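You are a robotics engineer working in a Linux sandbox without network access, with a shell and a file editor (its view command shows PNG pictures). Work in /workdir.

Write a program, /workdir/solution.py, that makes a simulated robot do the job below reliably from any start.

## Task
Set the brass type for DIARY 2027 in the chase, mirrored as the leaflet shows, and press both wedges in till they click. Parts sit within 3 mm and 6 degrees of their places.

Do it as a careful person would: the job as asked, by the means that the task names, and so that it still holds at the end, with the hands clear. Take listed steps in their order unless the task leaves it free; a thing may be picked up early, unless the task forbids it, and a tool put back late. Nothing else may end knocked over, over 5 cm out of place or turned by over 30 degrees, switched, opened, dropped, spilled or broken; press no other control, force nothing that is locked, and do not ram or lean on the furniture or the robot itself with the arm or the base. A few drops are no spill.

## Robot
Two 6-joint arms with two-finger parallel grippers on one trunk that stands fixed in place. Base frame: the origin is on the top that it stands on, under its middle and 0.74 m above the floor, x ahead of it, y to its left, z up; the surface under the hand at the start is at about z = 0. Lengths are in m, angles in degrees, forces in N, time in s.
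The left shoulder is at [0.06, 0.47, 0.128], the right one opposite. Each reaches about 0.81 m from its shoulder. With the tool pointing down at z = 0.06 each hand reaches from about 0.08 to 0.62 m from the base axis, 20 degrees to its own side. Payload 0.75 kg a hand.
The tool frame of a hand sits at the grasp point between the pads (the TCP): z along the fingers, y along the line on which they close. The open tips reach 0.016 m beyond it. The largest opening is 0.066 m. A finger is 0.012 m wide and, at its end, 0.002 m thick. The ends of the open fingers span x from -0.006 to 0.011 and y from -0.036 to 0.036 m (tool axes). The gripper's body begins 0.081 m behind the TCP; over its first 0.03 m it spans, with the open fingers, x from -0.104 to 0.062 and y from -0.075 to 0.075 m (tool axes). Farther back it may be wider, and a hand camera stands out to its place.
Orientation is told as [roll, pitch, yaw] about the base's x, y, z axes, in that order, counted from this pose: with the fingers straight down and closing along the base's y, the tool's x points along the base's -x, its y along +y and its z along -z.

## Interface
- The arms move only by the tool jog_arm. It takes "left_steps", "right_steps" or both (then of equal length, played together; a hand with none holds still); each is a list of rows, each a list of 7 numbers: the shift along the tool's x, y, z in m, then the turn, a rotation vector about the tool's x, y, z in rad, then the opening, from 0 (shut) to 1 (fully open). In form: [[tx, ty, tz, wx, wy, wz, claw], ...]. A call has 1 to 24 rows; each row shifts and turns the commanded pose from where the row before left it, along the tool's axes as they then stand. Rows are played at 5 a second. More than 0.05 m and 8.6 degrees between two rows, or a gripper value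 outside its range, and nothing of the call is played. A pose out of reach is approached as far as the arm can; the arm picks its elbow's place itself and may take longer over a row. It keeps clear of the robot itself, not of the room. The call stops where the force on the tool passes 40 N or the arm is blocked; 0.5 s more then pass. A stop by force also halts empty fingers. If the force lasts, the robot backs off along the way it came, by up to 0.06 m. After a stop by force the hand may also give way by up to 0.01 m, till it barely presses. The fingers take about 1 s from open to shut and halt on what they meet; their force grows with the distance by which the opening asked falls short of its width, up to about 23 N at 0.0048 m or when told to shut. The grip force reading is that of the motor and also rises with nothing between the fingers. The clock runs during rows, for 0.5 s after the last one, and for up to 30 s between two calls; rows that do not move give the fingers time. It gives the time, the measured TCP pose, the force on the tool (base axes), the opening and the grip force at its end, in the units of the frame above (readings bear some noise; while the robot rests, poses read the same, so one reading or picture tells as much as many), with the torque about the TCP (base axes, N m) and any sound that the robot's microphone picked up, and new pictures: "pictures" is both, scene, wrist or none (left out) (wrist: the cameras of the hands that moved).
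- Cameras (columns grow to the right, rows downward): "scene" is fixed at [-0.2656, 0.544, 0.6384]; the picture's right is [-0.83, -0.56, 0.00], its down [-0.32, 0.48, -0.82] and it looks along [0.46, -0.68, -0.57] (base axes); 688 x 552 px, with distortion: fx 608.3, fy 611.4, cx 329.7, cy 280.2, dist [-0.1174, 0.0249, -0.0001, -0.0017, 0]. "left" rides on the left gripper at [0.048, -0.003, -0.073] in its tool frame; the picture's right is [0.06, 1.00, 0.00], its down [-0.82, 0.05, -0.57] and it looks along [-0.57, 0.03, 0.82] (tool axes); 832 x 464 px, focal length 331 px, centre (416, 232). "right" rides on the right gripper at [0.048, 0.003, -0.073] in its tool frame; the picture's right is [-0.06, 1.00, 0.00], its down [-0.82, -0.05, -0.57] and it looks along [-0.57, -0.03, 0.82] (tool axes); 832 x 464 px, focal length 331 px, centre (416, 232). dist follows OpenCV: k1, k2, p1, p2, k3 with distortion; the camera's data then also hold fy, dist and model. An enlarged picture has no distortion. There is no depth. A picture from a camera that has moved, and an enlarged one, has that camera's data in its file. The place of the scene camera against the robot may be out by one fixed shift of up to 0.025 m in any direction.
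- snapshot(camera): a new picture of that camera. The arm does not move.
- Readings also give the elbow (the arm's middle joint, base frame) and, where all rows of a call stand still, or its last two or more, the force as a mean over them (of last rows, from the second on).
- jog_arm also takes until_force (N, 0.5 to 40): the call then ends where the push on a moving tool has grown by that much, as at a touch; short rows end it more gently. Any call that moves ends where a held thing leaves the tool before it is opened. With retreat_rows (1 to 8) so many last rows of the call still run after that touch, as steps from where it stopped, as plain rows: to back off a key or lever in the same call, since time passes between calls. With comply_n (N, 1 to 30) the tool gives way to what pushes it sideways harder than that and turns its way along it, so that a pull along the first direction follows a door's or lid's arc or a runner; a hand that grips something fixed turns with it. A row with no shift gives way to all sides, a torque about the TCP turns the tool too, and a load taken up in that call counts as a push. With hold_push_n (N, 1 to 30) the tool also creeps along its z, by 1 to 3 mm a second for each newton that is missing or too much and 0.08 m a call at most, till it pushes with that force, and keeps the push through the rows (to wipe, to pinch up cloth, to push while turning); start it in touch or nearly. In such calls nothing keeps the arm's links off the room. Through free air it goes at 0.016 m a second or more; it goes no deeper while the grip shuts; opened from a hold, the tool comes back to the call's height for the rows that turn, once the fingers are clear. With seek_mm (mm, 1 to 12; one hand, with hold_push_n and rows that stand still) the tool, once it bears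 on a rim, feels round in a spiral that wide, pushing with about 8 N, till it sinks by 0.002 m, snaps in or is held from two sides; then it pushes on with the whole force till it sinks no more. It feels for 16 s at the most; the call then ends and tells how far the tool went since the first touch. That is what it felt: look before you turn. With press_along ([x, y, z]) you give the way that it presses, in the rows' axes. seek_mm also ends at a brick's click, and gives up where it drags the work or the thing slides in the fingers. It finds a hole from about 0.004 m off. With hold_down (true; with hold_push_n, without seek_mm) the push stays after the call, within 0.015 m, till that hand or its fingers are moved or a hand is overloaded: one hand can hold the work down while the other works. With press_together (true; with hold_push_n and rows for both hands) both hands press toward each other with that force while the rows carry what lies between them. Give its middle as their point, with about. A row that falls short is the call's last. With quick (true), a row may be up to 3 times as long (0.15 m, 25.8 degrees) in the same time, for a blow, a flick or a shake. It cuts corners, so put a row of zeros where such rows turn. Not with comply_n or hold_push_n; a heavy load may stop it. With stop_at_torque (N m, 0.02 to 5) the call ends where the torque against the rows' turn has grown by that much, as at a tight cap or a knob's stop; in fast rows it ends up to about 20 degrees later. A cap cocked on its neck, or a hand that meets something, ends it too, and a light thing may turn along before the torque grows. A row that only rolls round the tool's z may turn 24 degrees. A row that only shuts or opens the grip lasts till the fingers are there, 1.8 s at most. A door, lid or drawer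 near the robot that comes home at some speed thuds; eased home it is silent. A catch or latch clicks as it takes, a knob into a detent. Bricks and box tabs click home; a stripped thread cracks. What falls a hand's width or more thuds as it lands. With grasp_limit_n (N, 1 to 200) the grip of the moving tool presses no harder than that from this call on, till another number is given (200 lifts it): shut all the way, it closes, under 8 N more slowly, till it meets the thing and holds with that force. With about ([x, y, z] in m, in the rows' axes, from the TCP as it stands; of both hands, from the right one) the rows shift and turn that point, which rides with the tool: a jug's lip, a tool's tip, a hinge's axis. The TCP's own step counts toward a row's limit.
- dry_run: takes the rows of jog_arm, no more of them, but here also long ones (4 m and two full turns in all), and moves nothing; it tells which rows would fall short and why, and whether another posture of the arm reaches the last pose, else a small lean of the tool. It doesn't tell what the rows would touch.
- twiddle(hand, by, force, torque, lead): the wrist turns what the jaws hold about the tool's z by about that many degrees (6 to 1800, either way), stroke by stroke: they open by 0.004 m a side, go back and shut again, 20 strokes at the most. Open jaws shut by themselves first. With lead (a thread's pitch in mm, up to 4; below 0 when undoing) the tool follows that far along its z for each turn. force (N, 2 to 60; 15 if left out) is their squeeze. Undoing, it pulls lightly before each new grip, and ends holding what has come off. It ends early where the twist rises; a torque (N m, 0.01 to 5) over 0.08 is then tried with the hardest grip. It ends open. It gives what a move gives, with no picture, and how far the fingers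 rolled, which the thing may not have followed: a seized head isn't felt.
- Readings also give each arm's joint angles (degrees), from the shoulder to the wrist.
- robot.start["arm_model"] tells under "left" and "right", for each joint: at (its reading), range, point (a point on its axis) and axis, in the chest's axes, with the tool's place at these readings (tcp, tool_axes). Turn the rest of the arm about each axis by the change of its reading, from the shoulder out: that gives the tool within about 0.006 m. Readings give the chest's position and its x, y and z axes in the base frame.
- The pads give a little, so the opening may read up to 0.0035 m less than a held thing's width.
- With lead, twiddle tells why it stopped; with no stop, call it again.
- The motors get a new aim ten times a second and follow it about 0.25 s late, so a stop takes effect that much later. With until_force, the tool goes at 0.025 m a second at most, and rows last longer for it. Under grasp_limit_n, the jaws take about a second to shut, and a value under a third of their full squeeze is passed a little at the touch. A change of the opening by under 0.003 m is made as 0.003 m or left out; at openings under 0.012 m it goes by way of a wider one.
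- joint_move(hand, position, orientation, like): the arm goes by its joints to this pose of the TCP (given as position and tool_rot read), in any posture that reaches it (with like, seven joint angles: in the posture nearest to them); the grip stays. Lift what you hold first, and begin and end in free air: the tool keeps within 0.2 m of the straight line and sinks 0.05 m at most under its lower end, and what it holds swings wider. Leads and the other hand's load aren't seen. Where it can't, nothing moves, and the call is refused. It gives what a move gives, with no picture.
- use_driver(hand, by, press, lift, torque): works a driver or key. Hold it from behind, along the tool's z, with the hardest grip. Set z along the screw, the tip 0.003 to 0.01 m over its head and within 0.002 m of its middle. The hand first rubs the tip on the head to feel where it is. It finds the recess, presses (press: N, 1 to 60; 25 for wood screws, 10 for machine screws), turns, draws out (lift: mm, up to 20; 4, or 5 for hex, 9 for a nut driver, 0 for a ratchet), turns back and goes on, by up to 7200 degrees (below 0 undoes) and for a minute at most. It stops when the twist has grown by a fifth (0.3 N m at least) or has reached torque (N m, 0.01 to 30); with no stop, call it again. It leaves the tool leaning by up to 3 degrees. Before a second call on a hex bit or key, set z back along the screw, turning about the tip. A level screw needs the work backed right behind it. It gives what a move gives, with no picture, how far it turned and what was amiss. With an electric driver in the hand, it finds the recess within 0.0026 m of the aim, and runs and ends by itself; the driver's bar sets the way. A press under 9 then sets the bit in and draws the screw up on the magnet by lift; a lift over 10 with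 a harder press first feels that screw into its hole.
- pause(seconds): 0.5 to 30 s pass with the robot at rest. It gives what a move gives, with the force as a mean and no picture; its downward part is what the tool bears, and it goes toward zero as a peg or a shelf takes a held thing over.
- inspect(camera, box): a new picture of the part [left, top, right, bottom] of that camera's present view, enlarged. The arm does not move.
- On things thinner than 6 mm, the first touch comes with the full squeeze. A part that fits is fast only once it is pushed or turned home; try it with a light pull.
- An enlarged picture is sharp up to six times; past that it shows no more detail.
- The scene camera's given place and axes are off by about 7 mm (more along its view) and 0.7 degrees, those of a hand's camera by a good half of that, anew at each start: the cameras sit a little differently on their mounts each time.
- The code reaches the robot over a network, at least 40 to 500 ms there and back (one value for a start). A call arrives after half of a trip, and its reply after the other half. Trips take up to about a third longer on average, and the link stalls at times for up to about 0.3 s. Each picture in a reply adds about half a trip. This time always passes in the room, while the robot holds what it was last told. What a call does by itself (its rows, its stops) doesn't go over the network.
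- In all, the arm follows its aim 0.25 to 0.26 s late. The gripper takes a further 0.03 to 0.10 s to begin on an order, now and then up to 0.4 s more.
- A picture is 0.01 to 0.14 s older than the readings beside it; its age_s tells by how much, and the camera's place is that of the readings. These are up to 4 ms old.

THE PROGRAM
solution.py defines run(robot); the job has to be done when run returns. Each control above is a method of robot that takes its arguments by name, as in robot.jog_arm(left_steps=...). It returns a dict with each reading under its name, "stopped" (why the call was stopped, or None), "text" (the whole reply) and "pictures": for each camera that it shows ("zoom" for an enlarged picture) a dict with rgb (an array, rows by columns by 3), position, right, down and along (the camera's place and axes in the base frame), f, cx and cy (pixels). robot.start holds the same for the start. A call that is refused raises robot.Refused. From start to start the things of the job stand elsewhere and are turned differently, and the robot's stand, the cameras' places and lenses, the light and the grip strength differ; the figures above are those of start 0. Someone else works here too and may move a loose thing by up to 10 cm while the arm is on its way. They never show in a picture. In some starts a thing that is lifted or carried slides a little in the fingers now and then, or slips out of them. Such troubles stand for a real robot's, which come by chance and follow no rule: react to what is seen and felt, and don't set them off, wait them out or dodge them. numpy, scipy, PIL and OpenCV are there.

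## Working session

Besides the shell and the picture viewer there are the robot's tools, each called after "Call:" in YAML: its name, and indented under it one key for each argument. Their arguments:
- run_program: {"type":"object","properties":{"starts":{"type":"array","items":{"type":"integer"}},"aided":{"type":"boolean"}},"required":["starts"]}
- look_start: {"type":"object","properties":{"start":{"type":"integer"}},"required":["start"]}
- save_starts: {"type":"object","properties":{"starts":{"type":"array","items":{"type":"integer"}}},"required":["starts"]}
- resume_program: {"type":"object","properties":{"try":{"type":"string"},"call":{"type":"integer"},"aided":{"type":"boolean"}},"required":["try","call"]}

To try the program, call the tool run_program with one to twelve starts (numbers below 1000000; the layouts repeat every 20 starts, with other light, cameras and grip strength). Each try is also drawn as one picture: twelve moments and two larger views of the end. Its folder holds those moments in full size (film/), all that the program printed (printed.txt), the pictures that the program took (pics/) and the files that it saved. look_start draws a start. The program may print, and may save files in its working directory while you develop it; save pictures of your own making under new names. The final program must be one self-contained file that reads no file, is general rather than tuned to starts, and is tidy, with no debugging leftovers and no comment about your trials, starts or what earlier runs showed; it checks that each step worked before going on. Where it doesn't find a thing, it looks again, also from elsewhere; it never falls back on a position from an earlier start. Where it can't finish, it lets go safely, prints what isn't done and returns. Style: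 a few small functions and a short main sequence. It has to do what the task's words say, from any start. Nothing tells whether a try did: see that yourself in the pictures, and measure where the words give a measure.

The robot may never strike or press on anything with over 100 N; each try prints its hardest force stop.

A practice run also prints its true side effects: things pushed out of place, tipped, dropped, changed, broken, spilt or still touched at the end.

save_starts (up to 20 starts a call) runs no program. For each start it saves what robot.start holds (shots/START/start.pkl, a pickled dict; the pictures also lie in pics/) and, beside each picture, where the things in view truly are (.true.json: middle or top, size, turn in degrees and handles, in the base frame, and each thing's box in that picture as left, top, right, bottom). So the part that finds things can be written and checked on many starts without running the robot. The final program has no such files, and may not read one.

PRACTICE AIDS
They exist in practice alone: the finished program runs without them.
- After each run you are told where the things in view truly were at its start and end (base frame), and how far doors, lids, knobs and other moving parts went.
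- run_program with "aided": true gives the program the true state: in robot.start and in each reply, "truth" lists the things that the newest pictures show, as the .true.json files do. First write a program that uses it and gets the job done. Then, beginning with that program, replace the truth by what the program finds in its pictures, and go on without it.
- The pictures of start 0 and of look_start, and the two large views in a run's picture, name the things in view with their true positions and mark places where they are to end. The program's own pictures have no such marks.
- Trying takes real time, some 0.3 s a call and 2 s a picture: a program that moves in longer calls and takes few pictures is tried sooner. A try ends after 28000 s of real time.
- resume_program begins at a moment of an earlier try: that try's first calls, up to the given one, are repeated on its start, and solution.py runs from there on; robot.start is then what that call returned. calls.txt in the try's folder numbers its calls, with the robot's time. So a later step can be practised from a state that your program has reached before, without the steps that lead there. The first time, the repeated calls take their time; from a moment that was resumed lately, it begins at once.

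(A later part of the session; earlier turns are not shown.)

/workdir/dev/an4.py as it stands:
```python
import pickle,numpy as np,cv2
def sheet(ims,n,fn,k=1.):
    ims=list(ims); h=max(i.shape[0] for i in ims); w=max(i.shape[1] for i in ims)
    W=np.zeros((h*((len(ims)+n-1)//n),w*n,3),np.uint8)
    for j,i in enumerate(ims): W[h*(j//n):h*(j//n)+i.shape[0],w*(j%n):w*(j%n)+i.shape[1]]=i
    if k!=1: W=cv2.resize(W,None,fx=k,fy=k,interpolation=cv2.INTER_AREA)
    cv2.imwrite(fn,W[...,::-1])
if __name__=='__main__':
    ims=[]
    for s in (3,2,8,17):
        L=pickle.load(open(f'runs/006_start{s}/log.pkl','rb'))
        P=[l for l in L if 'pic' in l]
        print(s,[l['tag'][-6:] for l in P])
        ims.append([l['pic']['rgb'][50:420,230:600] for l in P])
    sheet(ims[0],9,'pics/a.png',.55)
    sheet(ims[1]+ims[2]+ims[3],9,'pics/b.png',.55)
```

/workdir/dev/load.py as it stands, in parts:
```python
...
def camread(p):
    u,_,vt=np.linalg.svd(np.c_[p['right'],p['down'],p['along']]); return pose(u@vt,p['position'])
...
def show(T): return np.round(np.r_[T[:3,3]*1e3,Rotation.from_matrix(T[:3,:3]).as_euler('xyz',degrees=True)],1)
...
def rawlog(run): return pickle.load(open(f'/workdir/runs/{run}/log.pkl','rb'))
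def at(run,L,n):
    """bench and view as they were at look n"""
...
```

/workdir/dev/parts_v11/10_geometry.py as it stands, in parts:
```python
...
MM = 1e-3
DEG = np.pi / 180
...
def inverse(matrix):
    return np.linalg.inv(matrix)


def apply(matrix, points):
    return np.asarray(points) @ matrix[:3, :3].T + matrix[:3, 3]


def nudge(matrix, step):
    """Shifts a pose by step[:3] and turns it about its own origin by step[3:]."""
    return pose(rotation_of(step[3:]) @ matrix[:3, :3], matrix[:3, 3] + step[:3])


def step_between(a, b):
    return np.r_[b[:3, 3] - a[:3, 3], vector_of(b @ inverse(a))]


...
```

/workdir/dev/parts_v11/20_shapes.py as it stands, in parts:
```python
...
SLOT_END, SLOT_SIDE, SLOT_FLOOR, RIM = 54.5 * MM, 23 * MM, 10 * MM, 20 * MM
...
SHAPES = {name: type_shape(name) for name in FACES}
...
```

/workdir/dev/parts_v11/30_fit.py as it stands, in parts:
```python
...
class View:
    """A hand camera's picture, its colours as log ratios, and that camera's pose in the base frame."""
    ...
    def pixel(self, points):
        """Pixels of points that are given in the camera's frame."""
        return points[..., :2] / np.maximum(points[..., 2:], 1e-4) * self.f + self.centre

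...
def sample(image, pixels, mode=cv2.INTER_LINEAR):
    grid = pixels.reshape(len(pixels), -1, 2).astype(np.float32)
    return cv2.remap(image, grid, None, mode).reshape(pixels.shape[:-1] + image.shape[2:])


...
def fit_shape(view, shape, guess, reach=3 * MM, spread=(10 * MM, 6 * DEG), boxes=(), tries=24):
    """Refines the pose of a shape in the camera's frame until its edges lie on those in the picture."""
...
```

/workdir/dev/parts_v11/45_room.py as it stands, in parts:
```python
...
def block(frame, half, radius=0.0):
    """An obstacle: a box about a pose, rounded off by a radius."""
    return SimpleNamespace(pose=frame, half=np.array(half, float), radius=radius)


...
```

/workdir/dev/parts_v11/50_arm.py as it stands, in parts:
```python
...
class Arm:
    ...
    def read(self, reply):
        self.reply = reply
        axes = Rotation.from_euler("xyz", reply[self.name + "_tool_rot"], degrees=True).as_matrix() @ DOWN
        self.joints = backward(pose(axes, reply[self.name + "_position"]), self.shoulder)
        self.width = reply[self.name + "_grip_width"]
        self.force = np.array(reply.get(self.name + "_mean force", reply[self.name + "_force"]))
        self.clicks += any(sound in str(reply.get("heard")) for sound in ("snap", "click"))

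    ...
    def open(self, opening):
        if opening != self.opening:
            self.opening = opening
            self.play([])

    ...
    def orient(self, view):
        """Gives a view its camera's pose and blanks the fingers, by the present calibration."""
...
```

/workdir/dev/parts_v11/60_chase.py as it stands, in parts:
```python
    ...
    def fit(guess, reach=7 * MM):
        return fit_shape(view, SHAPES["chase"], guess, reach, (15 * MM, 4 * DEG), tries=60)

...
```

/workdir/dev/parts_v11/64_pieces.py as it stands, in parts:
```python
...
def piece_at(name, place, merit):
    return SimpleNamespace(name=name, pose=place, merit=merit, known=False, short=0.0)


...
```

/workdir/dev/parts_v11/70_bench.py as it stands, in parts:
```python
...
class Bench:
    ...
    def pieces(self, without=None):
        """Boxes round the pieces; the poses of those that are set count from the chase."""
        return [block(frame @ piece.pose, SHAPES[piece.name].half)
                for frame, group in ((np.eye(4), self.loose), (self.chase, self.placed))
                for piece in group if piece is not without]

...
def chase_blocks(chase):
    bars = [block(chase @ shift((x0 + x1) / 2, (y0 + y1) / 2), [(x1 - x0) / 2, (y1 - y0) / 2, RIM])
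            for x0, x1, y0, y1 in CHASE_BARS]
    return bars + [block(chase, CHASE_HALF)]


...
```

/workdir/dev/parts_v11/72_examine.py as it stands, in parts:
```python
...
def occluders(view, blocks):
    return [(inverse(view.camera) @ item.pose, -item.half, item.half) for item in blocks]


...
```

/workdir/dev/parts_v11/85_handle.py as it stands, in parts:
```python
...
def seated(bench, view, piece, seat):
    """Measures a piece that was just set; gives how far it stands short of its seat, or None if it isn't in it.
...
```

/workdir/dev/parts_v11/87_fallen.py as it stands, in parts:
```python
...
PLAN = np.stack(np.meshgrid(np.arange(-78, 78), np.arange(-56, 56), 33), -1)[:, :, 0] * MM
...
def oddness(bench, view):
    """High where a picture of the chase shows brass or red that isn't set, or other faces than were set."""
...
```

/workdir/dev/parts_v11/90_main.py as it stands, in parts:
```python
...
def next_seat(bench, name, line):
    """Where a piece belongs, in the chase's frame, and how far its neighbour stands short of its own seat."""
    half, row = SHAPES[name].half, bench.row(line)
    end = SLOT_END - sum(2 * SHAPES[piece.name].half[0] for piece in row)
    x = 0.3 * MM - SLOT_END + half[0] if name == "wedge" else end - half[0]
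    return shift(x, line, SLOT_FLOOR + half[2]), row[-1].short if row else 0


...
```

View /tmp/sheet143.png

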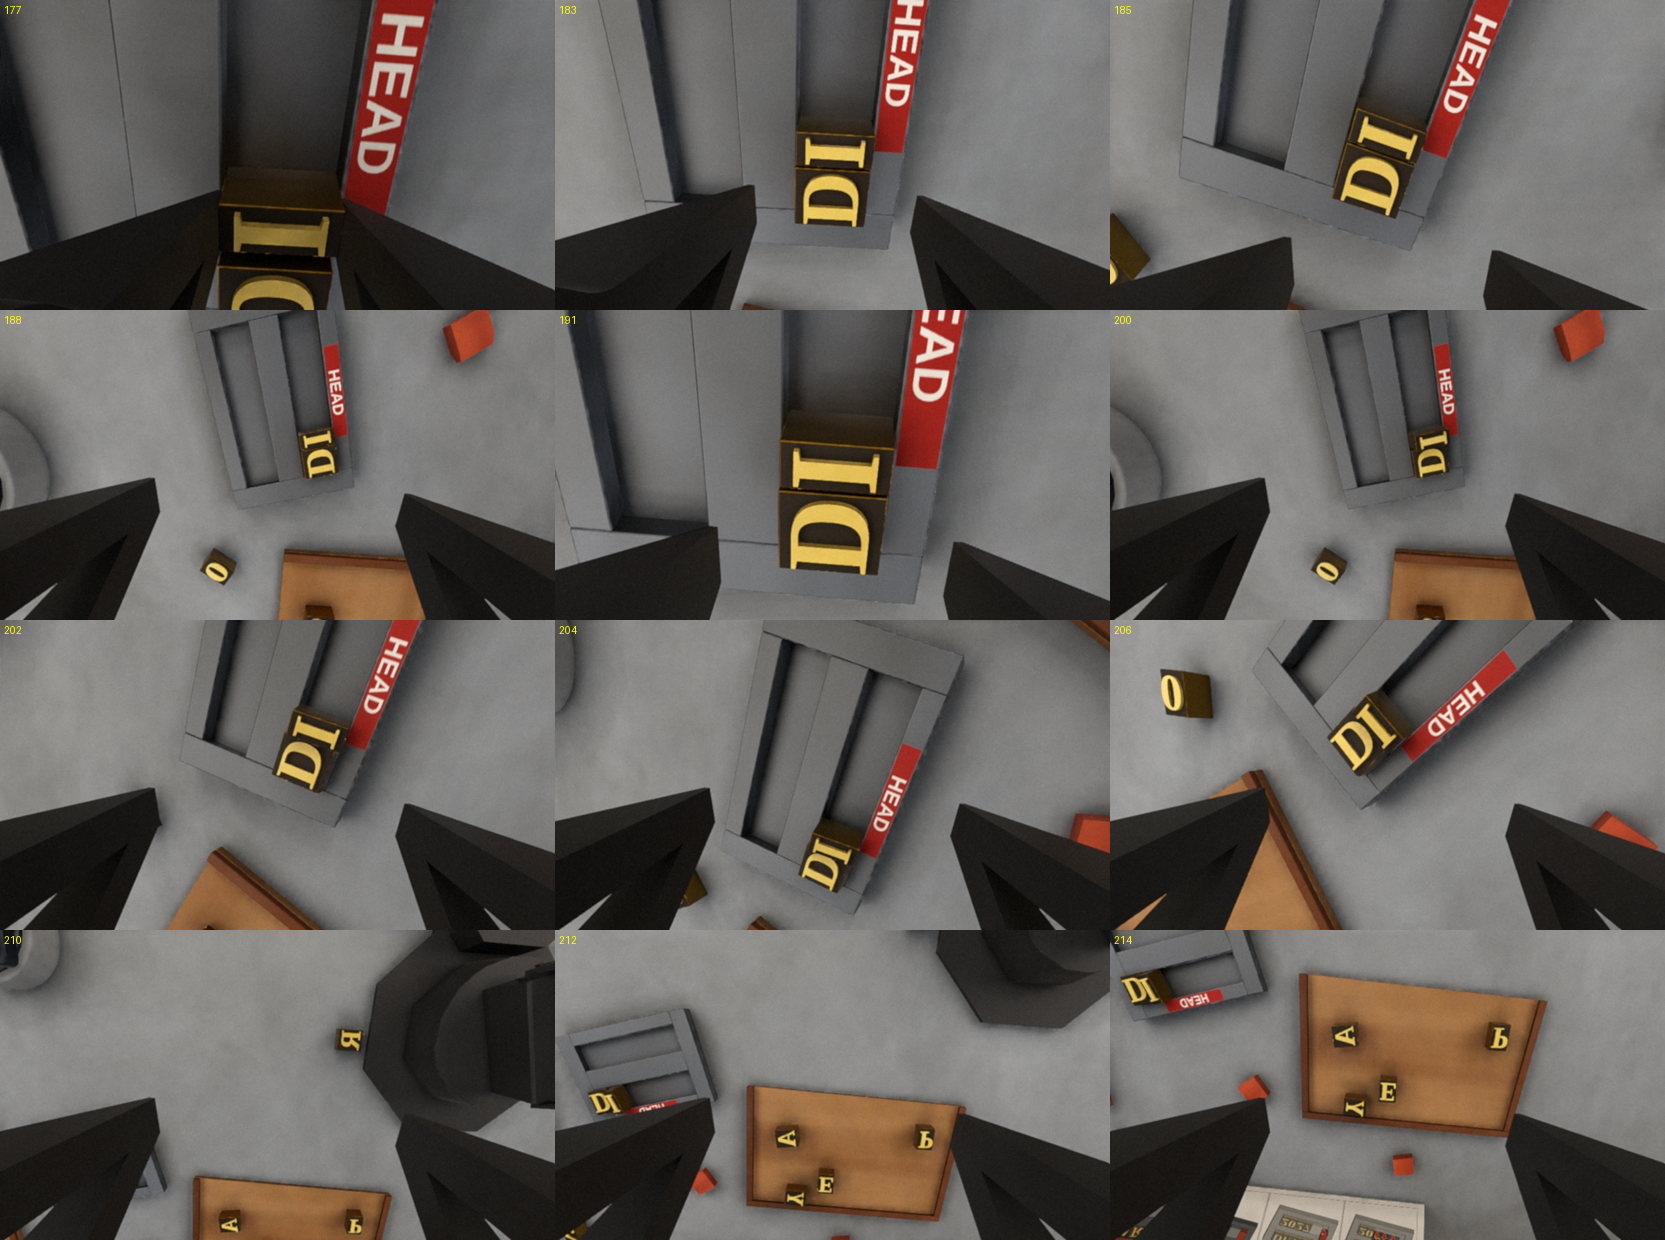

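```bash
cd /workdir && python dev/build.py dev/logging.inc && cat parts/30_fit.py parts/20_shapes.py | sed -n 1,250p
```

```text
2087 lines


# ---------------------------------------------------------------- fitting shapes to pictures

class View:
    """A hand camera's picture, its colours as log ratios, and that camera's pose in the base frame."""

    def __init__(self, picture, camera):
        self.rgb, self.f, self.camera = picture["rgb"], picture["f"], camera
        self.centre = np.array([picture["cx"], picture["cy"]]) - 0.5
        self.smooth = cv2.GaussianBlur(self.rgb.astype(np.float32), (0, 0), 0.7)
        self.log = np.log(self.smooth + 20)
        self.free = np.ones(self.rgb.shape[:2], np.uint8)
        ratios = -np.diff(np.log(cv2.GaussianBlur(self.smooth, (0, 0), 0.7) + 8), axis=2)
        neutral = (np.abs(ratios).max(2) < 0.22) & (self.smooth[..., 1] > 65)
        cast = np.median(ratios[neutral][::7], axis=0) if neutral.sum() > 3000 else 0
        self.redness, self.yellowness = np.moveaxis(ratios - cast, 2, 0)
        self.grey = np.maximum(np.abs(self.redness), np.abs(self.yellowness)) < 0.2
        self.brass, self.red = self.yellowness - self.redness > 0.24, self.redness - 0.6 * self.yellowness > 0.42

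    def pixel(self, points):
        """Pixels of points that are given in the camera's frame."""
        return points[..., :2] / np.maximum(points[..., 2:], 1e-4) * self.f + self.centre

    def on_plane(self, pixels, height):
        flat = (np.asarray(pixels, float) - self.centre) / self.f
        rays = np.concatenate([flat, np.ones_like(flat[..., :1])], -1) @ self.camera[:3, :3].T
        eye = self.camera[:3, 3]
        return eye + rays * (height - eye[2]) / np.minimum(rays[..., 2:], -1e-3)

    def shows(self, spot, radius):
        """Tells whether a cube about a point of the base frame is all in the free part of the picture."""
        pixels = self.pixel(apply(inverse(self.camera), spot + corners([-radius] * 3, [radius] * 3)))
        return sample(self.free, np.clip(pixels, -9, 9999), cv2.INTER_NEAREST).all()

    def fill(self, mask, points, value):
        """Paints on a mask the outline round some points of the camera's frame."""
        cv2.fillConvexPoly(mask, cv2.convexHull(self.pixel(points).astype(np.int32)), value)


def sample(image, pixels, mode=cv2.INTER_LINEAR):
    grid = pixels.reshape(len(pixels), -1, 2).astype(np.float32)
    return cv2.remap(image, grid, None, mode).reshape(pixels.shape[:-1] + image.shape[2:])


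def behind(points, box):
    """Tells which points of the camera's frame lie behind a box (pose, low, high)."""
    to_box = inverse(box[0])
    eye = to_box[:3, 3]
    rays = apply(to_box, points) - eye + 1e-12
    crossings = np.array([(box[1] - eye) / rays, (box[2] - eye) / rays])
    enter, leave = crossings.min(0).max(1), crossings.max(0).min(1)
    return (enter < leave) & (enter < 1) & (leave > 0)


def visible_edges(view, shape, place, boxes):
    """Gives the middles, picture tangents, expected contrasts and weights of the edges in view."""
    middle, along, left, right, outline, crease = shape.edges[:, :18].reshape(-1, 6, 3).transpose(1, 0, 2)
    sight = unit(inverse(place)[:3, 3] - middle)
    sees_left, sees_right = (left * sight).sum(1) > 0.03, (right * sight).sum(1) > 0.03
    contrast = np.where((sees_left & sees_right)[:, None], crease, outline * np.where(sees_left, 1, -1)[:, None])
    points = apply(place, middle)
    tangent = view.pixel(apply(place, middle + along / 2)) - view.pixel(apply(place, middle - along / 2))
    keep = (sees_left | sees_right) & (points[:, 2] > 0.02) & (norm(tangent, axis=1) > 0.4)
    keep &= sample(view.free, view.pixel(points), cv2.INTER_NEAREST) > 0
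    for box in list(boxes) + ([(place, *shape.core)] if hasattr(shape, "core") else []):
        keep &= ~behind(points, box)
    return points[keep], tangent[keep], contrast[keep], shape.edges[keep, 18]


def edge_peaks(view, pixels, tangent, normal, contrast, reach, faint):
    """Looks across each edge for the steps in the picture that could be it."""
    pitch = max(0.5, reach / 30)
    across = np.arange(-int(reach / pitch) - 3, int(reach / pitch) + 4) * pitch
    grid = (pixels[:, None, None] + across[:, None, None] * normal[:, None, None]
            + np.linspace(-0.42, 0.42, 7)[:, None] * tangent[:, None, None])
    light = ((sample(view.smooth, grid) + 20) ** 2).mean(2)
    slope = np.gradient(light, pitch, axis=1) / cv2.blur(2 * light, (int(14 / pitch) | 1, 1))
    slope -= 0.7 * cv2.blur(slope, (int(12 / pitch) | 1, 1))
    energy = cv2.GaussianBlur((slope ** 2).mean(2), (int(4 / pitch) | 1, 1), 1 / pitch)
    signed = np.maximum((slope * contrast[:, None]).sum(2), 0)
    response = np.where(contrast.any(1)[:, None], signed, np.sqrt(energy))
    clear = cv2.erode(sample(view.free, grid, cv2.INTER_NEAREST).min(2), np.ones((1, 7), np.uint8))
    before, here, after = response[:, :-2], response[:, 1:-1], response[:, 2:]
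    strength = here / (here + faint) * ((here > before) & (here >= after)) * clear[:, 1:-1]
    offset = across[1:-1] + pitch * 0.5 * (before - after) / np.minimum(before - 2 * here + after, -1e-9)
    best = np.argsort(-strength, axis=1)[:, :5]
    return np.take_along_axis(offset, best, 1), np.take_along_axis(strength, best, 1) ** 2


def consensus(offset, strength, weight, jacobian, prior, pull, reach, floor, tries):
    """Finds, from many starts, the step of the pose that puts most edges on a peak."""
    rng = np.random.default_rng(0)
    spread = np.linalg.inv(prior + jacobian.T @ jacobian / len(jacobian) / (0.35 * reach) ** 2 * 3)
    steps = rng.multivariate_normal(np.zeros(6), spread, tries, method="cholesky")
    steps[0] = 0
    outer = (jacobian[:, :, None] * jacobian[:, None]).reshape(-1, 36)
    for width in np.geomspace(max(0.3 * reach, floor), floor, 7).tolist() + [floor] * 2:
        miss = offset - (steps @ jacobian.T)[..., None]
        fit = strength / (1 + (miss / width) ** 2) ** 2
        pick = fit.argmax(2)
        trust = fit.max(2) * weight / width ** 2
        aim = offset[np.arange(len(offset)), pick]
        information = (trust @ outer).reshape(-1, 6, 6) + prior
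        steps = np.linalg.solve(information, ((trust * aim) @ jacobian + prior @ pull)[..., None])[..., 0]
    support = (fit.max(2) * weight).sum(1)
    best = np.argmax(support - 0.5 * np.einsum("mi,ij,mj->m", steps - pull, prior, steps - pull))
    return steps[best], support[best], information[best]


def fit_shape(view, shape, guess, reach=3 * MM, spread=(10 * MM, 6 * DEG), boxes=(), tries=24):
    """Refines the pose of a shape in the camera's frame until its edges lie on those in the picture."""
    prior = np.diag(1 / np.repeat(spread, 3) ** 2) if np.size(spread) == 2 else spread
    found = SimpleNamespace(pose=guess, score=0.0, seen=0.0, information=prior)
    for reach in (reach, max(reach / 3, 0.8 * MM), 0.6 * MM):
        points, tangent, contrast, weight = visible_edges(view, shape, found.pose, boxes)
        if len(points) < 8:
            found.score = 0.0
            break
        normal = unit(tangent[:, ::-1] * [-1, 1])
        scale = view.f / points[:, 2].mean()
        pixels = max(reach * scale, 3.0)
        offset, strength = edge_peaks(view, view.pixel(points), tangent, normal, contrast, pixels, shape.faint)
        slope = np.c_[normal, -(normal * points[:, :2]).sum(1) / points[:, 2]] * view.f / points[:, 2:]
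        jacobian = np.c_[slope, np.cross(points - found.pose[:3, 3], slope)]
        step, support, found.information = consensus(
            offset, strength, weight, jacobian, prior, step_between(found.pose, guess),
            pixels, max(1.0, shape.slack * scale), tries)
        found.pose, found.score, found.seen = nudge(found.pose, step), support / weight.sum(), weight.sum()
        tries = max(1, tries // 4)
    return found


# ---------------------------------------------------------------- shapes

ANY = np.zeros(3)
DARKER = np.array([-0.4, -0.4, -0.2])
LESS_RED = np.array([-1.0, 1.0, 0.0])
CHASE_HALF = np.array([70.5, 48, 10]) * MM
CHASE_BARS = np.array([(-70.5, -54.5, -48, 48), (54.5, 70.5, -48, 48), (-54.5, 54.5, -48, -36),
                       (-54.5, 54.5, -10, 10), (-54.5, 54.5, 36, 48)]) * MM
SLOT_END, SLOT_SIDE, SLOT_FLOOR, RIM = 54.5 * MM, 23 * MM, 10 * MM, 20 * MM
LINES = {SLOT_SIDE: ("D", "I", "A", "R", "Y"), -SLOT_SIDE: ("2", "0", "2", "7", "quad")}


def edge_rows(a, b, left, right, outline, crease, length, weight=1.0):
    """Cuts an edge into short pieces.

    Seen from outside, the face with the normal `left` lies to the left of a -> b. `outline` and
    `crease` say how the colour changes on leaving that face, when one face or both are in view.
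    """
    a, b = np.asarray(a, float), np.asarray(b, float)
    count = max(1, round(norm(b - a) / length))
    along = (b - a) / count
    return [np.r_[a + along * (k + 0.5), along, left, right, outline, crease, weight * min(1, norm(along) / length)]
            for k in range(count)]


def ring(points):
    return zip(points, np.roll(points, -1, 0))


def rectangle(x0, x1, y0, y1, z):
    return np.array([[x0, y0, z], [x1, y0, z], [x1, y1, z], [x0, y1, z]])


def flat_edges(points, contrast, length, weight=1.0):
    return [row for a, b in ring(points) for row in edge_rows(a, b, Z, Z, contrast, contrast, length, weight)]


def chase_shape():
    """The top of the chase: two end bars, three long bars and the HEAD label."""
    bevel = np.array([1, -1, 1, -1]) * 0.45 * MM
    rows = flat_edges(rectangle(-30, 30, 37, 47, 20.1) * MM, LESS_RED, 5 * MM)
    for bar in CHASE_BARS:
        rows += flat_edges(rectangle(*bar + bevel, RIM), DARKER, 7 * MM)
    return SimpleNamespace(edges=np.array(rows), faint=0.02, slack=0.2 * MM)


def solid_edges(points, outline, crease, length, weight=1.0):
    """The edges of the convex body that has these corners."""
    hull = ConvexHull(points)
    normals = hull.equations[:, :3]
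    rows = []
    for face, others in enumerate(hull.neighbors):
        for k, other in enumerate(others):
            if other > face and normals[face] @ normals[other] < 0.999:
                a, b = points[np.delete(hull.simplices[face], k)]
                if np.cross(normals[face], b - a) @ (points[hull.simplices[face, k]] - a) < 0:
                    a, b = b, a
                rows += edge_rows(a, b, normals[face], normals[other], outline, crease, length, weight)
    return rows


def type_shape(name):
    rings = [np.array([point.split(",") for point in text.split()], float) / 10 for text in FACES[name].split("/")]
    half = np.array([round(np.ptp(rings[0][:, 0]) * 2) / 4 + 1.5, 12.5, 11.5]) * MM
    face, shoulder = 11.5 * MM, 10 * MM
    rows = []
    for a, b in itertools.chain(*[ring(points * MM) for points in rings]):
        wall = unit(np.cross(np.r_[b - a, 0], Z))
        rows += edge_rows(np.r_[a, face], np.r_[b, face], Z, wall, DARKER, DARKER, 3 * MM)
        rows += edge_rows(np.r_[b, shoulder], np.r_[a, shoulder], wall, wall, DARKER, DARKER, 3 * MM, 0.3)
    x, y = half[:2] / MM - [0.3, 0.1]
    body = np.r_[rectangle(-x, x, -y, y, 9.5), rectangle(-x, x, -y, y, -10.7),
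                 rectangle(0.8 - x, x - 0.8, 0.8 - y, y - 0.8, -11.5)] * MM
    rows += solid_edges(body, ANY, ANY, 4 * MM, 0.6)
    turns = [0, np.pi] if name in "I0" else [0]
    return SimpleNamespace(edges=np.array(rows), faint=0.03, slack=0.16 * MM, half=half, rings=rings,
                           twins=[turn(Z, angle) for angle in turns], core=(body[4] + 0.4 * MM, body[2] - 0.3 * MM))


def quad_shape():
    half = np.array([12, 12.5, 10]) * MM
    rows = solid_edges(corners(-half, half), ANY, ANY, 4 * MM)
    return SimpleNamespace(edges=np.array(rows), faint=0.008, slack=0.2 * MM, half=half,
                           twins=[np.eye(4)] + [turn(axis, np.pi) for axis in (X, Y, Z)])


def wedge_shape():
    body = np.r_[rectangle(-7, 7, -12.5, 12.5, 13), rectangle(-7, 7, -12.5, 12.5, -6),
                 rectangle(-3.5, 3.5, -11.65, 11.65, -13)] * MM
    edges = np.array(solid_edges(body, LESS_RED, ANY, 2.5 * MM))
    return SimpleNamespace(edges=edges, faint=0.02, slack=0.12 * MM, half=np.array([7, 12.5, 13]) * MM,
                           twins=[np.eye(4), turn(Z, np.pi)])


def finger_shape(opening):
    """The outline of both fingertips as a hand's camera sees it, about the middle of the tips."""
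    outline = np.array([[-14.1, 2.5, -25], [-5.1, 0, 0], [5.1, 0, 0], [5.1, 1.5, 0], [8.9, 10.5, -20]]) * MM
    rows = []
    for side in (1, -1):
        points = (outline + [0, opening / 2 - 0.15 * MM, 0]) * [1, side, 1]
        for a, b, weight in zip(points, points[1:], (0.5, 2, 2, 0.2)):
            rows += edge_rows(a, b, X - Z, X - Z, side * DARKER, side * DARKER, 2 * MM, weight)
    return SimpleNamespace(edges=np.array(rows), faint=0.05, slack=0.1 * MM)


SHAPES = {name: type_shape(name) for name in FACES}
SHAPES.update(quad=quad_shape(), wedge=wedge_shape(), chase=chase_shape())
SHAPES["brass"] = SimpleNamespace(half=np.full(3, 13 * MM))  # a type whose face has not been read
```

Call:
run_program:
  starts: [143]

```text
start 143: the program ran to its end; ended at 1218 s after 605 calls; force stops 0; side effects: none; picture: runs/035_start143/film.png
truly, at the start (base frame, m): type chase middle [0.236, 0.064, 0.01], turned -75.0 degrees; type letter d middle [0.409, 0.027, 0.012], turned 176.0 degrees; type letter i middle [0.097, 0.08, 0.012], turned -121.0 degrees; type letter a middle [0.297, 0.226, 0.02], turned -172.0 degrees; type letter r middle [0.073, 0.346, 0.012], turned -179.0 degrees; type letter y middle [0.371, 0.238, 0.02], turned -2.0 degrees; type figure two middle [0.449, -0.051, 0.012], turned 98.0 degrees; type figure nought middle [0.192, -0.073, 0.012], turned 58.0 degrees; type figure two middle [0.348, -0.361, 0.012], turned -32.0 degrees; type figure seven middle [0.332, -0.282, 0.02], turned -104.0 degrees; blank quad middle [0.446, -0.137, 0.01], turned -84.0 degrees; locking wedge middle [0.452, 0.302, 0.007], turned 10.0 degrees; locking wedge middle [0.367, 0.119, 0.007], turned -57.0 degrees; type figure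 six middle [0.287, -0.116, 0.02], turned -90.0 degrees; type letter e middle [0.35, 0.274, 0.02], turned -90.0 degrees; figure galley middle [0.325, -0.18, 0.007], turned -90.0 degrees
truly, at the end (base frame, m): type chase middle [0.236, 0.063, 0.01], turned -75.0 degrees; type letter d middle [0.269, 0.027, 0.022], turned -75.0 degrees; type letter i middle [0.265, 0.043, 0.022], turned 105.0 degrees; type letter a middle [0.261, 0.058, 0.022], turned -75.0 degrees; type letter r middle [0.256, 0.078, 0.022], turned -75.0 degrees; type letter y middle [0.25, 0.098, 0.022], turned -73.0 degrees; type figure two middle [0.216, 0.047, 0.022], turned -75.0 degrees; type figure nought middle [0.221, 0.03, 0.022], turned -75.0 degrees; type figure two middle [0.226, 0.013, 0.022], turned -75.0 degrees; type figure seven middle [0.211, 0.065, 0.022], turned -75.0 degrees; blank quad middle [0.206, 0.084, 0.02], turned -75.0 degrees; locking wedge middle [0.245, 0.115, 0.023], turned -74.0 degrees; locking wedge middle [0.201, 0.103, 0.023], turned -75.0 degrees; type letter p middle [0.287, 0.384, 0.02], turned -89.0 degrees; letter galley middle [0.323, 0.302, 0.007], turned -91.0 degrees; type letter e middle [0.35, 0.274, 0.02], turned -90.0 degrees
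Trouble: the right arm did not get there: stopped in row 6 (right hand): the held thing left the tool; the commanded pose is now the measured one
placed 12 clicks [2, 0]
```

```bash
cd /workdir && cat runs/034_start143/pics/183_zoom.json | head -30; echo; grep -n -A22 "def orient" parts/50_arm.py; grep -n -A14 "def look" parts/50_arm.py; grep -n -A32 "def spot_chase" parts/60_chase.py; grep -n -A10 "def doubt" parts/*.py; grep -n "note(" parts/85_handle.py parts/87_fallen.py | cut -c1-220
```

```text
{"position": [0.2522, 0.0872, 0.1594], "right": [0.936, 0.3518, 0.0071], "down": [0.2913, -0.7861, 0.5452], "along": [0.1973, -0.5083, -0.8383], "f": 594.9, "cx": 416.0, "cy": 406.4, "age_s": 0.125}
183:    def orient(self, view):
184-        """Gives a view its camera's pose and blanks the fingers, by the present calibration."""
185-        view.camera = self.grip(view.joints) @ self.mount
186-        view.free[:] = 1
187-        finger = np.array([[x, y, -up] for up in (0, 70) for x, y in itertools.product(*finger_section(up))])
188-        finger = (finger[:, None] + corners([-0.5, -0.3, 0], [0.5, 0.5, 0.5])).reshape(-1, 3) * MM
189-        for side in (1, -1):
190-            view.fill(view.free, apply(inverse(self.mount), (finger + Y * view.width / 2) * [1, side, 1]), 0)
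191-
192-    def aimed(self, target, distance, axes, row=90):
193-        """The grip's poses, one for each set of axes, that have a target in the free part of the picture."""
194-        sight = unit(np.array([0, row - self.frame[1] / 2, self.focal])) * distance
195-        return pose(axes, target - axes @ apply(self.mount, sight))
170:    def look(self, zoom=1, middle=(416, 116)):
171-        if zoom == 1:
172-            picture = self.robot.snapshot(camera=self.name)["pictures"][self.name]
173-        else:
174-            size = np.rint(self.frame / zoom)
175-            low = np.rint(np.clip(np.array(middle) - size / 2, 0, self.frame - size))
176-            picture = self.robot.inspect(camera=self.name, box=np.r_[low, low + size].astype(int).tolist())
177-            picture = picture["pictures"]["zoom"]
178-        view = View(picture, self.grip() @ self.mount)
179-        view.arm, view.joints, view.width = self, self.joints, self.width
180-        self.orient(view)
181-        return view
182-
183-    def orient(self, view):
184-        """Gives a view its camera's pose and blanks the fingers, by the present calibration."""
46:def spot_chase(view, least_score=0.36):
47-    """Finds the chase by its red label; gives the best fit in the camera's frame, or None."""
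48-    def fit(guess, reach=7 * MM):
49-        return fit_shape(view, SHAPES["chase"], guess, reach, (15 * MM, 4 * DEG), tries=60)
50-
51-    labels = [inverse(view.camera) @ label for label in spot_labels(view)]
52-    variants = (0, 0), (0, 0.06), (0, -0.06), (12 * MM, 0), (-12 * MM, 0)
53-    fits = [fit(shift(*farther * apply(label, RIM * Z)) @ label @ shift(along, -42 * MM))
54-            for label in labels for along, farther in variants]
55-    if fits:
56-        best = fit(fit(max(fits, key=lambda one: (one.score - 0.2) * one.seen).pose).pose, 2 * MM)
57-        return best if best.score > least_score and best.seen > 70 else None
58-
59-
60-def locate_fingers(arm, views):
61-    """Finds where the camera sits against the fingertips."""
62-    fingers, fits = finger_shape(FULL_OPENING), []
63-    for view in views:
64-        view.free[:] = 1
65-        fits.append(fit_shape(view, fingers, inverse(arm.mount), 9 * MM, (6 * MM, 0.3 * DEG), tries=200))
66-    fits = sorted(fits, key=lambda fit: -fit.score)[:len(fits) // 2 + 1]
67-    steps = [step_between(fits[0].pose, fit.pose) for fit in fits]
68-    arm.mount = inverse(nudge(fits[0].pose, np.median(steps, axis=0)))
69-    for view in views:
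70-        arm.orient(view)
71-
72-
73-def solve_offsets(arms, sightings, chase):
74-    """Finds the joint offsets that make all sightings of the chase agree; gives its pose and their misfits."""
75-    sizes = np.r_[np.radians([2.5, 1.5, 1.5, 5, 3, 5]), [0.7 * MM] * 3, [0.3 * DEG] * 3]
76-    floor = np.diag(np.r_[0.25 * MM, 0.25 * MM, 0.5 * MM, 0.6 * DEG, 0.6 * DEG, 0.15 * DEG] ** 2)
77-    weights = [np.linalg.cholesky(np.linalg.inv(4 * np.linalg.inv(fit.information) + floor)).T for _, fit in sightings]
78-
parts/60_chase.py:18:def doubt(view, flat, height, tilt, yaw):
parts/60_chase.py-19-    """Turns the doubts about a pose in the base frame into a prior in the camera's frame."""
parts/60_chase.py-20-    axes = np.kron(np.eye(2), view.camera[:3, :3])
parts/60_chase.py-21-    return axes.T @ np.diag(1 / np.array([flat, flat, height, tilt, tilt, yaw]) ** 2) @ axes
parts/60_chase.py-22-
parts/60_chase.py-23-
parts/60_chase.py-24-def label_match(view, red, frame):
parts/60_chase.py-25-    """How well, and where, a strip of red along a frame's x axis resembles the label, with little red beside it."""
parts/60_chase.py-26-    grid = apply(frame, np.dstack(np.mgrid[-30:31, -30:31, :1][..., 0]) * 2 * MM)
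parts/60_chase.py-27-    plan = sample(red, np.clip(view.pixel(apply(inverse(view.camera), grid + RIM * Z)), -9, 9999))
parts/60_chase.py-28-    likeness = 1.5 * cv2.blur(plan, (5, 31)) - cv2.blur(plan, (9, 35))
parts/85_handle.py:27:    note("   held", view.number, round(steady.score, 2), round(slid.score, 2), round(best.seen), np.round(step_between(arm.in_hand, arm.mount @ best.pose) * U, 1), arm.width)
parts/85_handle.py:39:    note("   hover", view.number, round(found.merit, 2), np.round(step_between(piece.pose, found.pose) * U, 1))
parts/85_handle.py:54:    note("   gripped", arm.width, np.round(step_between(inverse(grip), in_hand) * U, 1))
parts/85_handle.py:97:    note("   chase", view.number, round(fit.score, 2), round(fit.seen), np.round(step_between(bench.chase, view.camera @ fit.pose) * U, 2))
parts/85_handle.py:157:        note("   error", np.round(error * U, 2))
parts/85_handle.py:166:        note("   lower", side, np.round(np.array(where[:2]) * 1e3, 1), np.round(step_between(place, inverse(bench.chase) @ carried(arm)) * U, 1), arm.force)
parts/85_handle.py:188:        note("   home", np.round(misplacement(bench, arm, seat) * U, 1), arm.force)
parts/85_handle.py:225:    note("   placed", view.number, piece.name, round(found.merit, 2), np.round(error * U, 1))
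parts/85_handle.py:278:    note("   closed", line, touch, np.round(step_between(path[touch], arm.grip()) * U, 1), arm.force)
parts/85_handle.py:295:        note("   press", force, show(inverse(bench.chase) @ arm.grip()), arm.force, arm.clicks)
parts/87_fallen.py:43:    note("   odd", view.number, round(float(odd.max()), 2))
parts/87_fallen.py:76:    note("   fished", piece.name, show(inverse(bench.chase) @ grip), opening, arm.width, np.round(step_between(grip, arm.grip()) * U, 1))
```

```bash
cd /workdir && cat > dev/t200.py <<'E'
exec(open('/workdir/dev/load.py').read())
import json
from PIL import Image
L=rawlog('035_start143')
n=[i for i,l in enumerate(L) if l.get('held')=='I'][0]
b,a,v0=at('035_start143',L,n); a=b.arms[0]; a.held=None; b.arms[1].held=None
print(show(b.chase),[(p.name,show(p.pose)) for p in b.placed])
start_chase=b.chase
def view_of(k,width,run='034_start143'):
    j=json.load(open(f'runs/{run}/pics/{k:03d}_zoom.json')); j['rgb']=np.array(Image.open(f'runs/{run}/pics/{k:03d}_zoom.png').convert('RGB'))
    v=View(j,np.eye(4)); v.arm,v.width,v.joints,v.number=a,width,a.joints,k; a.orient(v); v.camera=camread(j)
    fits=[]
    rng=np.random.default_rng(0)
    for _ in range(14):
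        g=nudge(inverse(v.camera)@start_chase,rng.normal(0,[8*MM]*3+[2*DEG]*3))
        fits.append(fit_shape(v,SHAPES['chase'],g,12*MM,(20*MM,5*DEG),tries=100))
    f=max(fits,key=lambda f:(f.score-.2)*f.seen); f=fit_shape(v,SHAPES['chase'],f.pose,2*MM,(20*MM,5*DEG))
    v.camera=start_chase@inverse(f.pose); v.fit=f
    return v
if __name__=='__main__':
  seat,_=next_seat(b,'I',SLOT_SIDE); ims=[]
  for k,w in ((183,.04),(185,.04),(188,.066),(191,.04),(200,.066),(202,.066),(204,.066),(206,.066)):
    v=view_of(k,w); b.chase=start_chase; b.loose=[]
    print(k,'chase',round(v.fit.score,2),round(v.fit.seen))
    im=None
    for name,s in (('D',b.placed[0].pose),('I',seat)):
        rng=np.random.default_rng(1)
        boxes=occluders(v,[block(i.pose,i.half-.7*MM) for i in chase_blocks(b.chase)+(b.pieces() if name=='I' else [])])
        fs=[fit_shape(v,SHAPES[name],inverse(v.camera)@b.chase@nudge(s,rng.normal(0,[2*MM]*3+[5*DEG]*3)),6*MM,(6*MM,10*DEG),boxes,100) for _ in range(10)]
        f=max(fs,key=lambda f:(f.score-.2)*f.seen)
        print('   ',name,round(f.score,2),round(f.seen),np.round(step_between(s,inverse(b.chase)@v.camera@f.pose)*U,1))
    p=piece_at('I',b.chase@seat,1); b.loose=[p]
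    print('    seated',seated(b,v,p,seat)); b.chase=start_chase
    pixels = v.pixel(apply(inverse(v.camera) @ b.chase, PLAN))
    odd = cv2.GaussianBlur(sample(oddness(b, v), pixels), (0, 0), 6); print('    odd',odd.max())
E
python dev/t200.py
```

```text
[237.8  62.2  -0.3   0.    0.1 -75.2] [('D', array([43.8, 23. , 21.5,  0. ,  0. ,  0. ]))]
183 chase 0.38 96
    D 0.51 64 [-0.2 -0.2  1.  -0.3 -0.1  0.1]
    I 0.53 42 [  1.9   0.3   0.8   0.5 -14.9   0.3]
   chase 183 0.41 84 [-0.    0.01 -0.01 -0.08 -0.02 -0.07]
   placed 183 I 0.45 [-0.9  0.2  0.7  0.1 -0.5  0.2]
    seated 0.0009491445143515742
    odd 0.07270463
185 chase 0.48 108
    D 0.53 60 [ 0.5 -0.  -0.1 -0.7 -0.9  0.2]
    I 0.52 42 [  1.   -0.1   1.9  -1.4 -11.1   0.3]
   chase 185 0.5 100 [-0.    0.01 -0.02 -0.07 -0.   -0.01]
   placed 185 I 0.49 [  2.4  -0.    1.5  -1.2 -17.    0. ]
    seated None
    odd 0.13457254
188 chase 0.31 188
    D 0.17 63 [-5.  -0.8 -3.3  3.7  3.9  3.5]
    I 0.35 46 [ 4.2 -0.5  2.8 -3.  -0.4  0.1]
   chase 188 0.32 180 [ 0.02 -0.03  0.17 -0.11 -0.02  0.02]
   placed 188 I 0.36 [  6.9  -0.4   2.9  -2.2 -15.5   1. ]
    seated None
    odd 1.081405
191 chase 0.38 82
    D 0.5 64 [-0.2 -0.1  1.   0.4 -0.1  0.6]
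    I 0.49 42 [-0.4  0.3  0.6  1.7 -3.1  1. ]
   chase 191 0.41 70 [ 0.01 -0.01 -0.02 -0.08  0.01 -0.01]
   placed 191 I 0.44 [-1.3  0.   1.1  0.1 -0.   0.4]
    seated 0.0012589127804810245
    odd 0.14575118
200 chase 0.31 187
    D 0.16 62 [-4.1  3.9  1.   2.6 -1.6  1.7]
    I 0.35 45 [ 4.8 -0.5  1.5 -3.3  1.   0.5]
   chase 200 0.31 179 [ 0.02 -0.05  0.16 -0.11 -0.02 -0.01]
   placed 200 I 0.32 [ 5.1  0.2  0.1 -0.   0.   1.2]
    seated 0
    odd 1.0028348
202 chase 0.51 114
    D 0.48 71 [ 0.1 -0.4  1.  -1.2 -0.1  0.2]
    I 0.47 45 [ 0.8  1.9  6.7 -6.4 -1.9  1.3]
   chase 202 0.53 106 [ 0.01  0.01  0.05 -0.09 -0.04  0.01]
   placed 202 I 0.5 [ 0.8  1.9  7.7 -7.6 -1.8  1.2]
    seated None
    odd 0.1913021
204 chase 0.5 185
    D 0.48 71 [ 0.3 -0.4  0.4 -2.   0.6 -0.1]
    I 0.5 42 [ -0.6   1.2   6.3 -10.8   7.3  -0.4]
   chase 204 0.51 177 [ 0.   -0.01  0.01 -0.05 -0.01  0.  ]
   placed 204 I 0.48 [-1.2  2.2  7.6 -7.3  6.9  1. ]
    seated None
    odd 0.2568476
206 chase 0.54 117
    D 0.47 69 [ 0.6 -0.2  0.3 -0.2 -1.4  0.6]
    I 0.47 42 [  0.2   1.    6.5 -12.3   2.1  -0.2]
   chase 206 0.57 108 [-0.01 -0.   -0.03 -0.07 -0.    0.01]
   placed 206 I 0.52 [  2.9   1.6   7.2 -10.  -12.1   1.9]
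    seated None
    odd 0.14732851
```

```bash
cd /workdir && python - <<'E'
import glob,re,numpy as np,collections
R=collections.defaultdict(list)
for f in sorted(glob.glob('runs/0[23]*/notes.txt')):
    for l in open(f):
        m=re.match(r'\s+placed (\d+) (\S+) (\S+) \[(.*)\]',l)
        if m: R[m[2]].append((f.split('/')[1],int(m[1]),float(m[3]),np.array(m[4].split(),float)))
for k,v in R.items():
    E=np.array([x[3] for x in v]); M=np.array([x[2] for x in v])
    print(k,len(v),'merit p1,p5,p50',np.percentile(M,[1,5,50]).round(2),'|pitch|>5:',(np.abs(E[:,4])>5).sum(),'|roll|>5:',(np.abs(E[:,3])>5).sum())
    for x in v:
        if np.linalg.norm(x[3][3:])>8 and np.linalg.norm(x[3][3:])<40: print('    ',*x)
E
cat dev/p_drop.py; sed -n 205,250p parts/85_handle.py
```

```text
D 93 merit p1,p5,p50 [0.47 0.48 0.53] |pitch|>5: 0 |roll|>5: 0
I 103 merit p1,p5,p50 [0.42 0.44 0.51] |pitch|>5: 9 |roll|>5: 1
     027_start79 46 0.46 [  3.1   0.1   1.   -1.  -16.1   0.3]
     027_start79 47 0.57 [  2.7   1.8   0.6   7.4 -13.6   1.2]
     028_start101 46 0.47 [  1.3   1.2   0.7   4.7 -13.9   1.1]
     028_start103 45 0.48 [  1.8   0.9   0.8   3.3 -15.9   0.7]
     032_start123 46 0.54 [  2.1   0.5   0.3   1.  -14.1   0.4]
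     035_start143 46 0.5 [  1.5   0.8   0.5   3.8 -13.9   0.7]
A 91 merit p1,p5,p50 [0.47 0.47 0.52] |pitch|>5: 0 |roll|>5: 0
R 90 merit p1,p5,p50 [0.48 0.48 0.55] |pitch|>5: 0 |roll|>5: 0
Y 88 merit p1,p5,p50 [0.46 0.46 0.52] |pitch|>5: 3 |roll|>5: 0
     027_start85 96 0.52 [ 1.7 -0.5  0.7 -1.3 -8.3 -0.4]
2 170 merit p1,p5,p50 [0.45 0.47 0.54] |pitch|>5: 0 |roll|>5: 0
0 84 merit p1,p5,p50 [0.49 0.5  0.56] |pitch|>5: 0 |roll|>5: 0
7 83 merit p1,p5,p50 [0.45 0.46 0.55] |pitch|>5: 0 |roll|>5: 0
quad 83 merit p1,p5,p50 [0.54 0.55 0.65] |pitch|>5: 0 |roll|>5: 0
wedge 167 merit p1,p5,p50 [0.4  0.47 0.57] |pitch|>5: 2 |roll|>5: 1
     024_start70 501 0.39 [-9.7  0.5  3.8  1.8 18.4  0.7]
     024_start70 502 0.31 [-9.2  2.3  2.2  8.7 21.1  2.9]
_line_up=line_up; DROPPED=[]
def line_up(bench,arm,place):
    k=len(bench.placed)
    rng=np.random.default_rng(int(abs(bench.robot.start['left_position'][0])*1e4)+k)
    if k not in DROPPED and rng.random()<0.4:
        DROPPED.append(k)
        off=np.array([rng.uniform(-60,60),rng.uniform(-45,45),0])*MM-place[:3,3]*[1,1,0]+Z*rng.uniform(45,70)*MM
        q=arm.solve(bench.chase@shift(*off)@place@inverse(arm.in_hand))
        if leeway(q)>0:
            bench.travel(arm,q); note('DROP',arm.held.name,show(inverse(bench.chase)@carried(arm)),len(LOG))
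            arm.open(arm.width+8*MM); arm.open(0)
            raise Trouble('test drop')
    return _line_up(bench,arm,place)
        slide_home(bench, arm, seat)
    piece = let_go(arm)
    bench.loose.append(piece)
    confirm(bench, arm, piece, seat)


def seated(bench, view, piece, seat):
    """Measures a piece that was just set; gives how far it stands short of its seat, or None if it isn't in it.

    The I is narrower than the fingers, so it may stand further off until the next type pushes it home.
    """
    before = bench.chase
    see_chase(bench, view.arm, view, 2 * MM)
    place = bench.chase @ inverse(before) @ piece.pose
    boxes = surroundings(bench, view, piece)
    found = max((polish(bench, view, piece_at(piece.name, guess, 0), boxes, 3)
                 for guess in (bench.chase @ seat, place, place @ turn(Z, np.pi))), key=lambda fit: fit.evidence)
    piece.pose = found.pose
    in_chase = inverse(bench.chase) @ found.pose
    error = min((step_between(seat @ twin, in_chase) for twin in SHAPES[piece.name].twins), key=norm)
    note("   placed", view.number, piece.name, round(found.merit, 2), np.round(error * U, 1))
    piece.known = found.merit > 0.3
    allowed = np.array([7 if piece.name == "I" else 4, 4, 4]) * MM
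    if piece.known and np.all(np.abs(error[:3]) < allowed) and norm(error[3:]) < 10 * DEG:
        return max(-error[0], 0)


def confirm(bench, arm, piece, seat):
    """Counts a piece as placed once it is seen in its seat, if need be from a second viewpoint."""
    short = seated(bench, arm.look(1.8, AHEAD), piece, seat)
    if short is None:
        spot = (bench.chase @ seat)[:3, 3]
        short = seated(bench, close_up(approach(bench, spot) or arm, spot, 0.2), piece, seat)
    if short is None:
        bench.dropped.add(piece.name)
        bench.shaken = set(LINES)
        raise Trouble(f"the {piece.name} does not sit in its place")
    for other in bench.row(seat[1, 3]):
        pushed = max(other.short - short, 0)
        other.pose, other.short = shift(pushed) @ other.pose, other.short - pushed
    piece.pose, piece.short = shift(-short) @ seat, short
    bench.loose = [other for other in bench.loose if other is not piece]
    bench.placed.append(piece)
    bench.tackled.clear()
```

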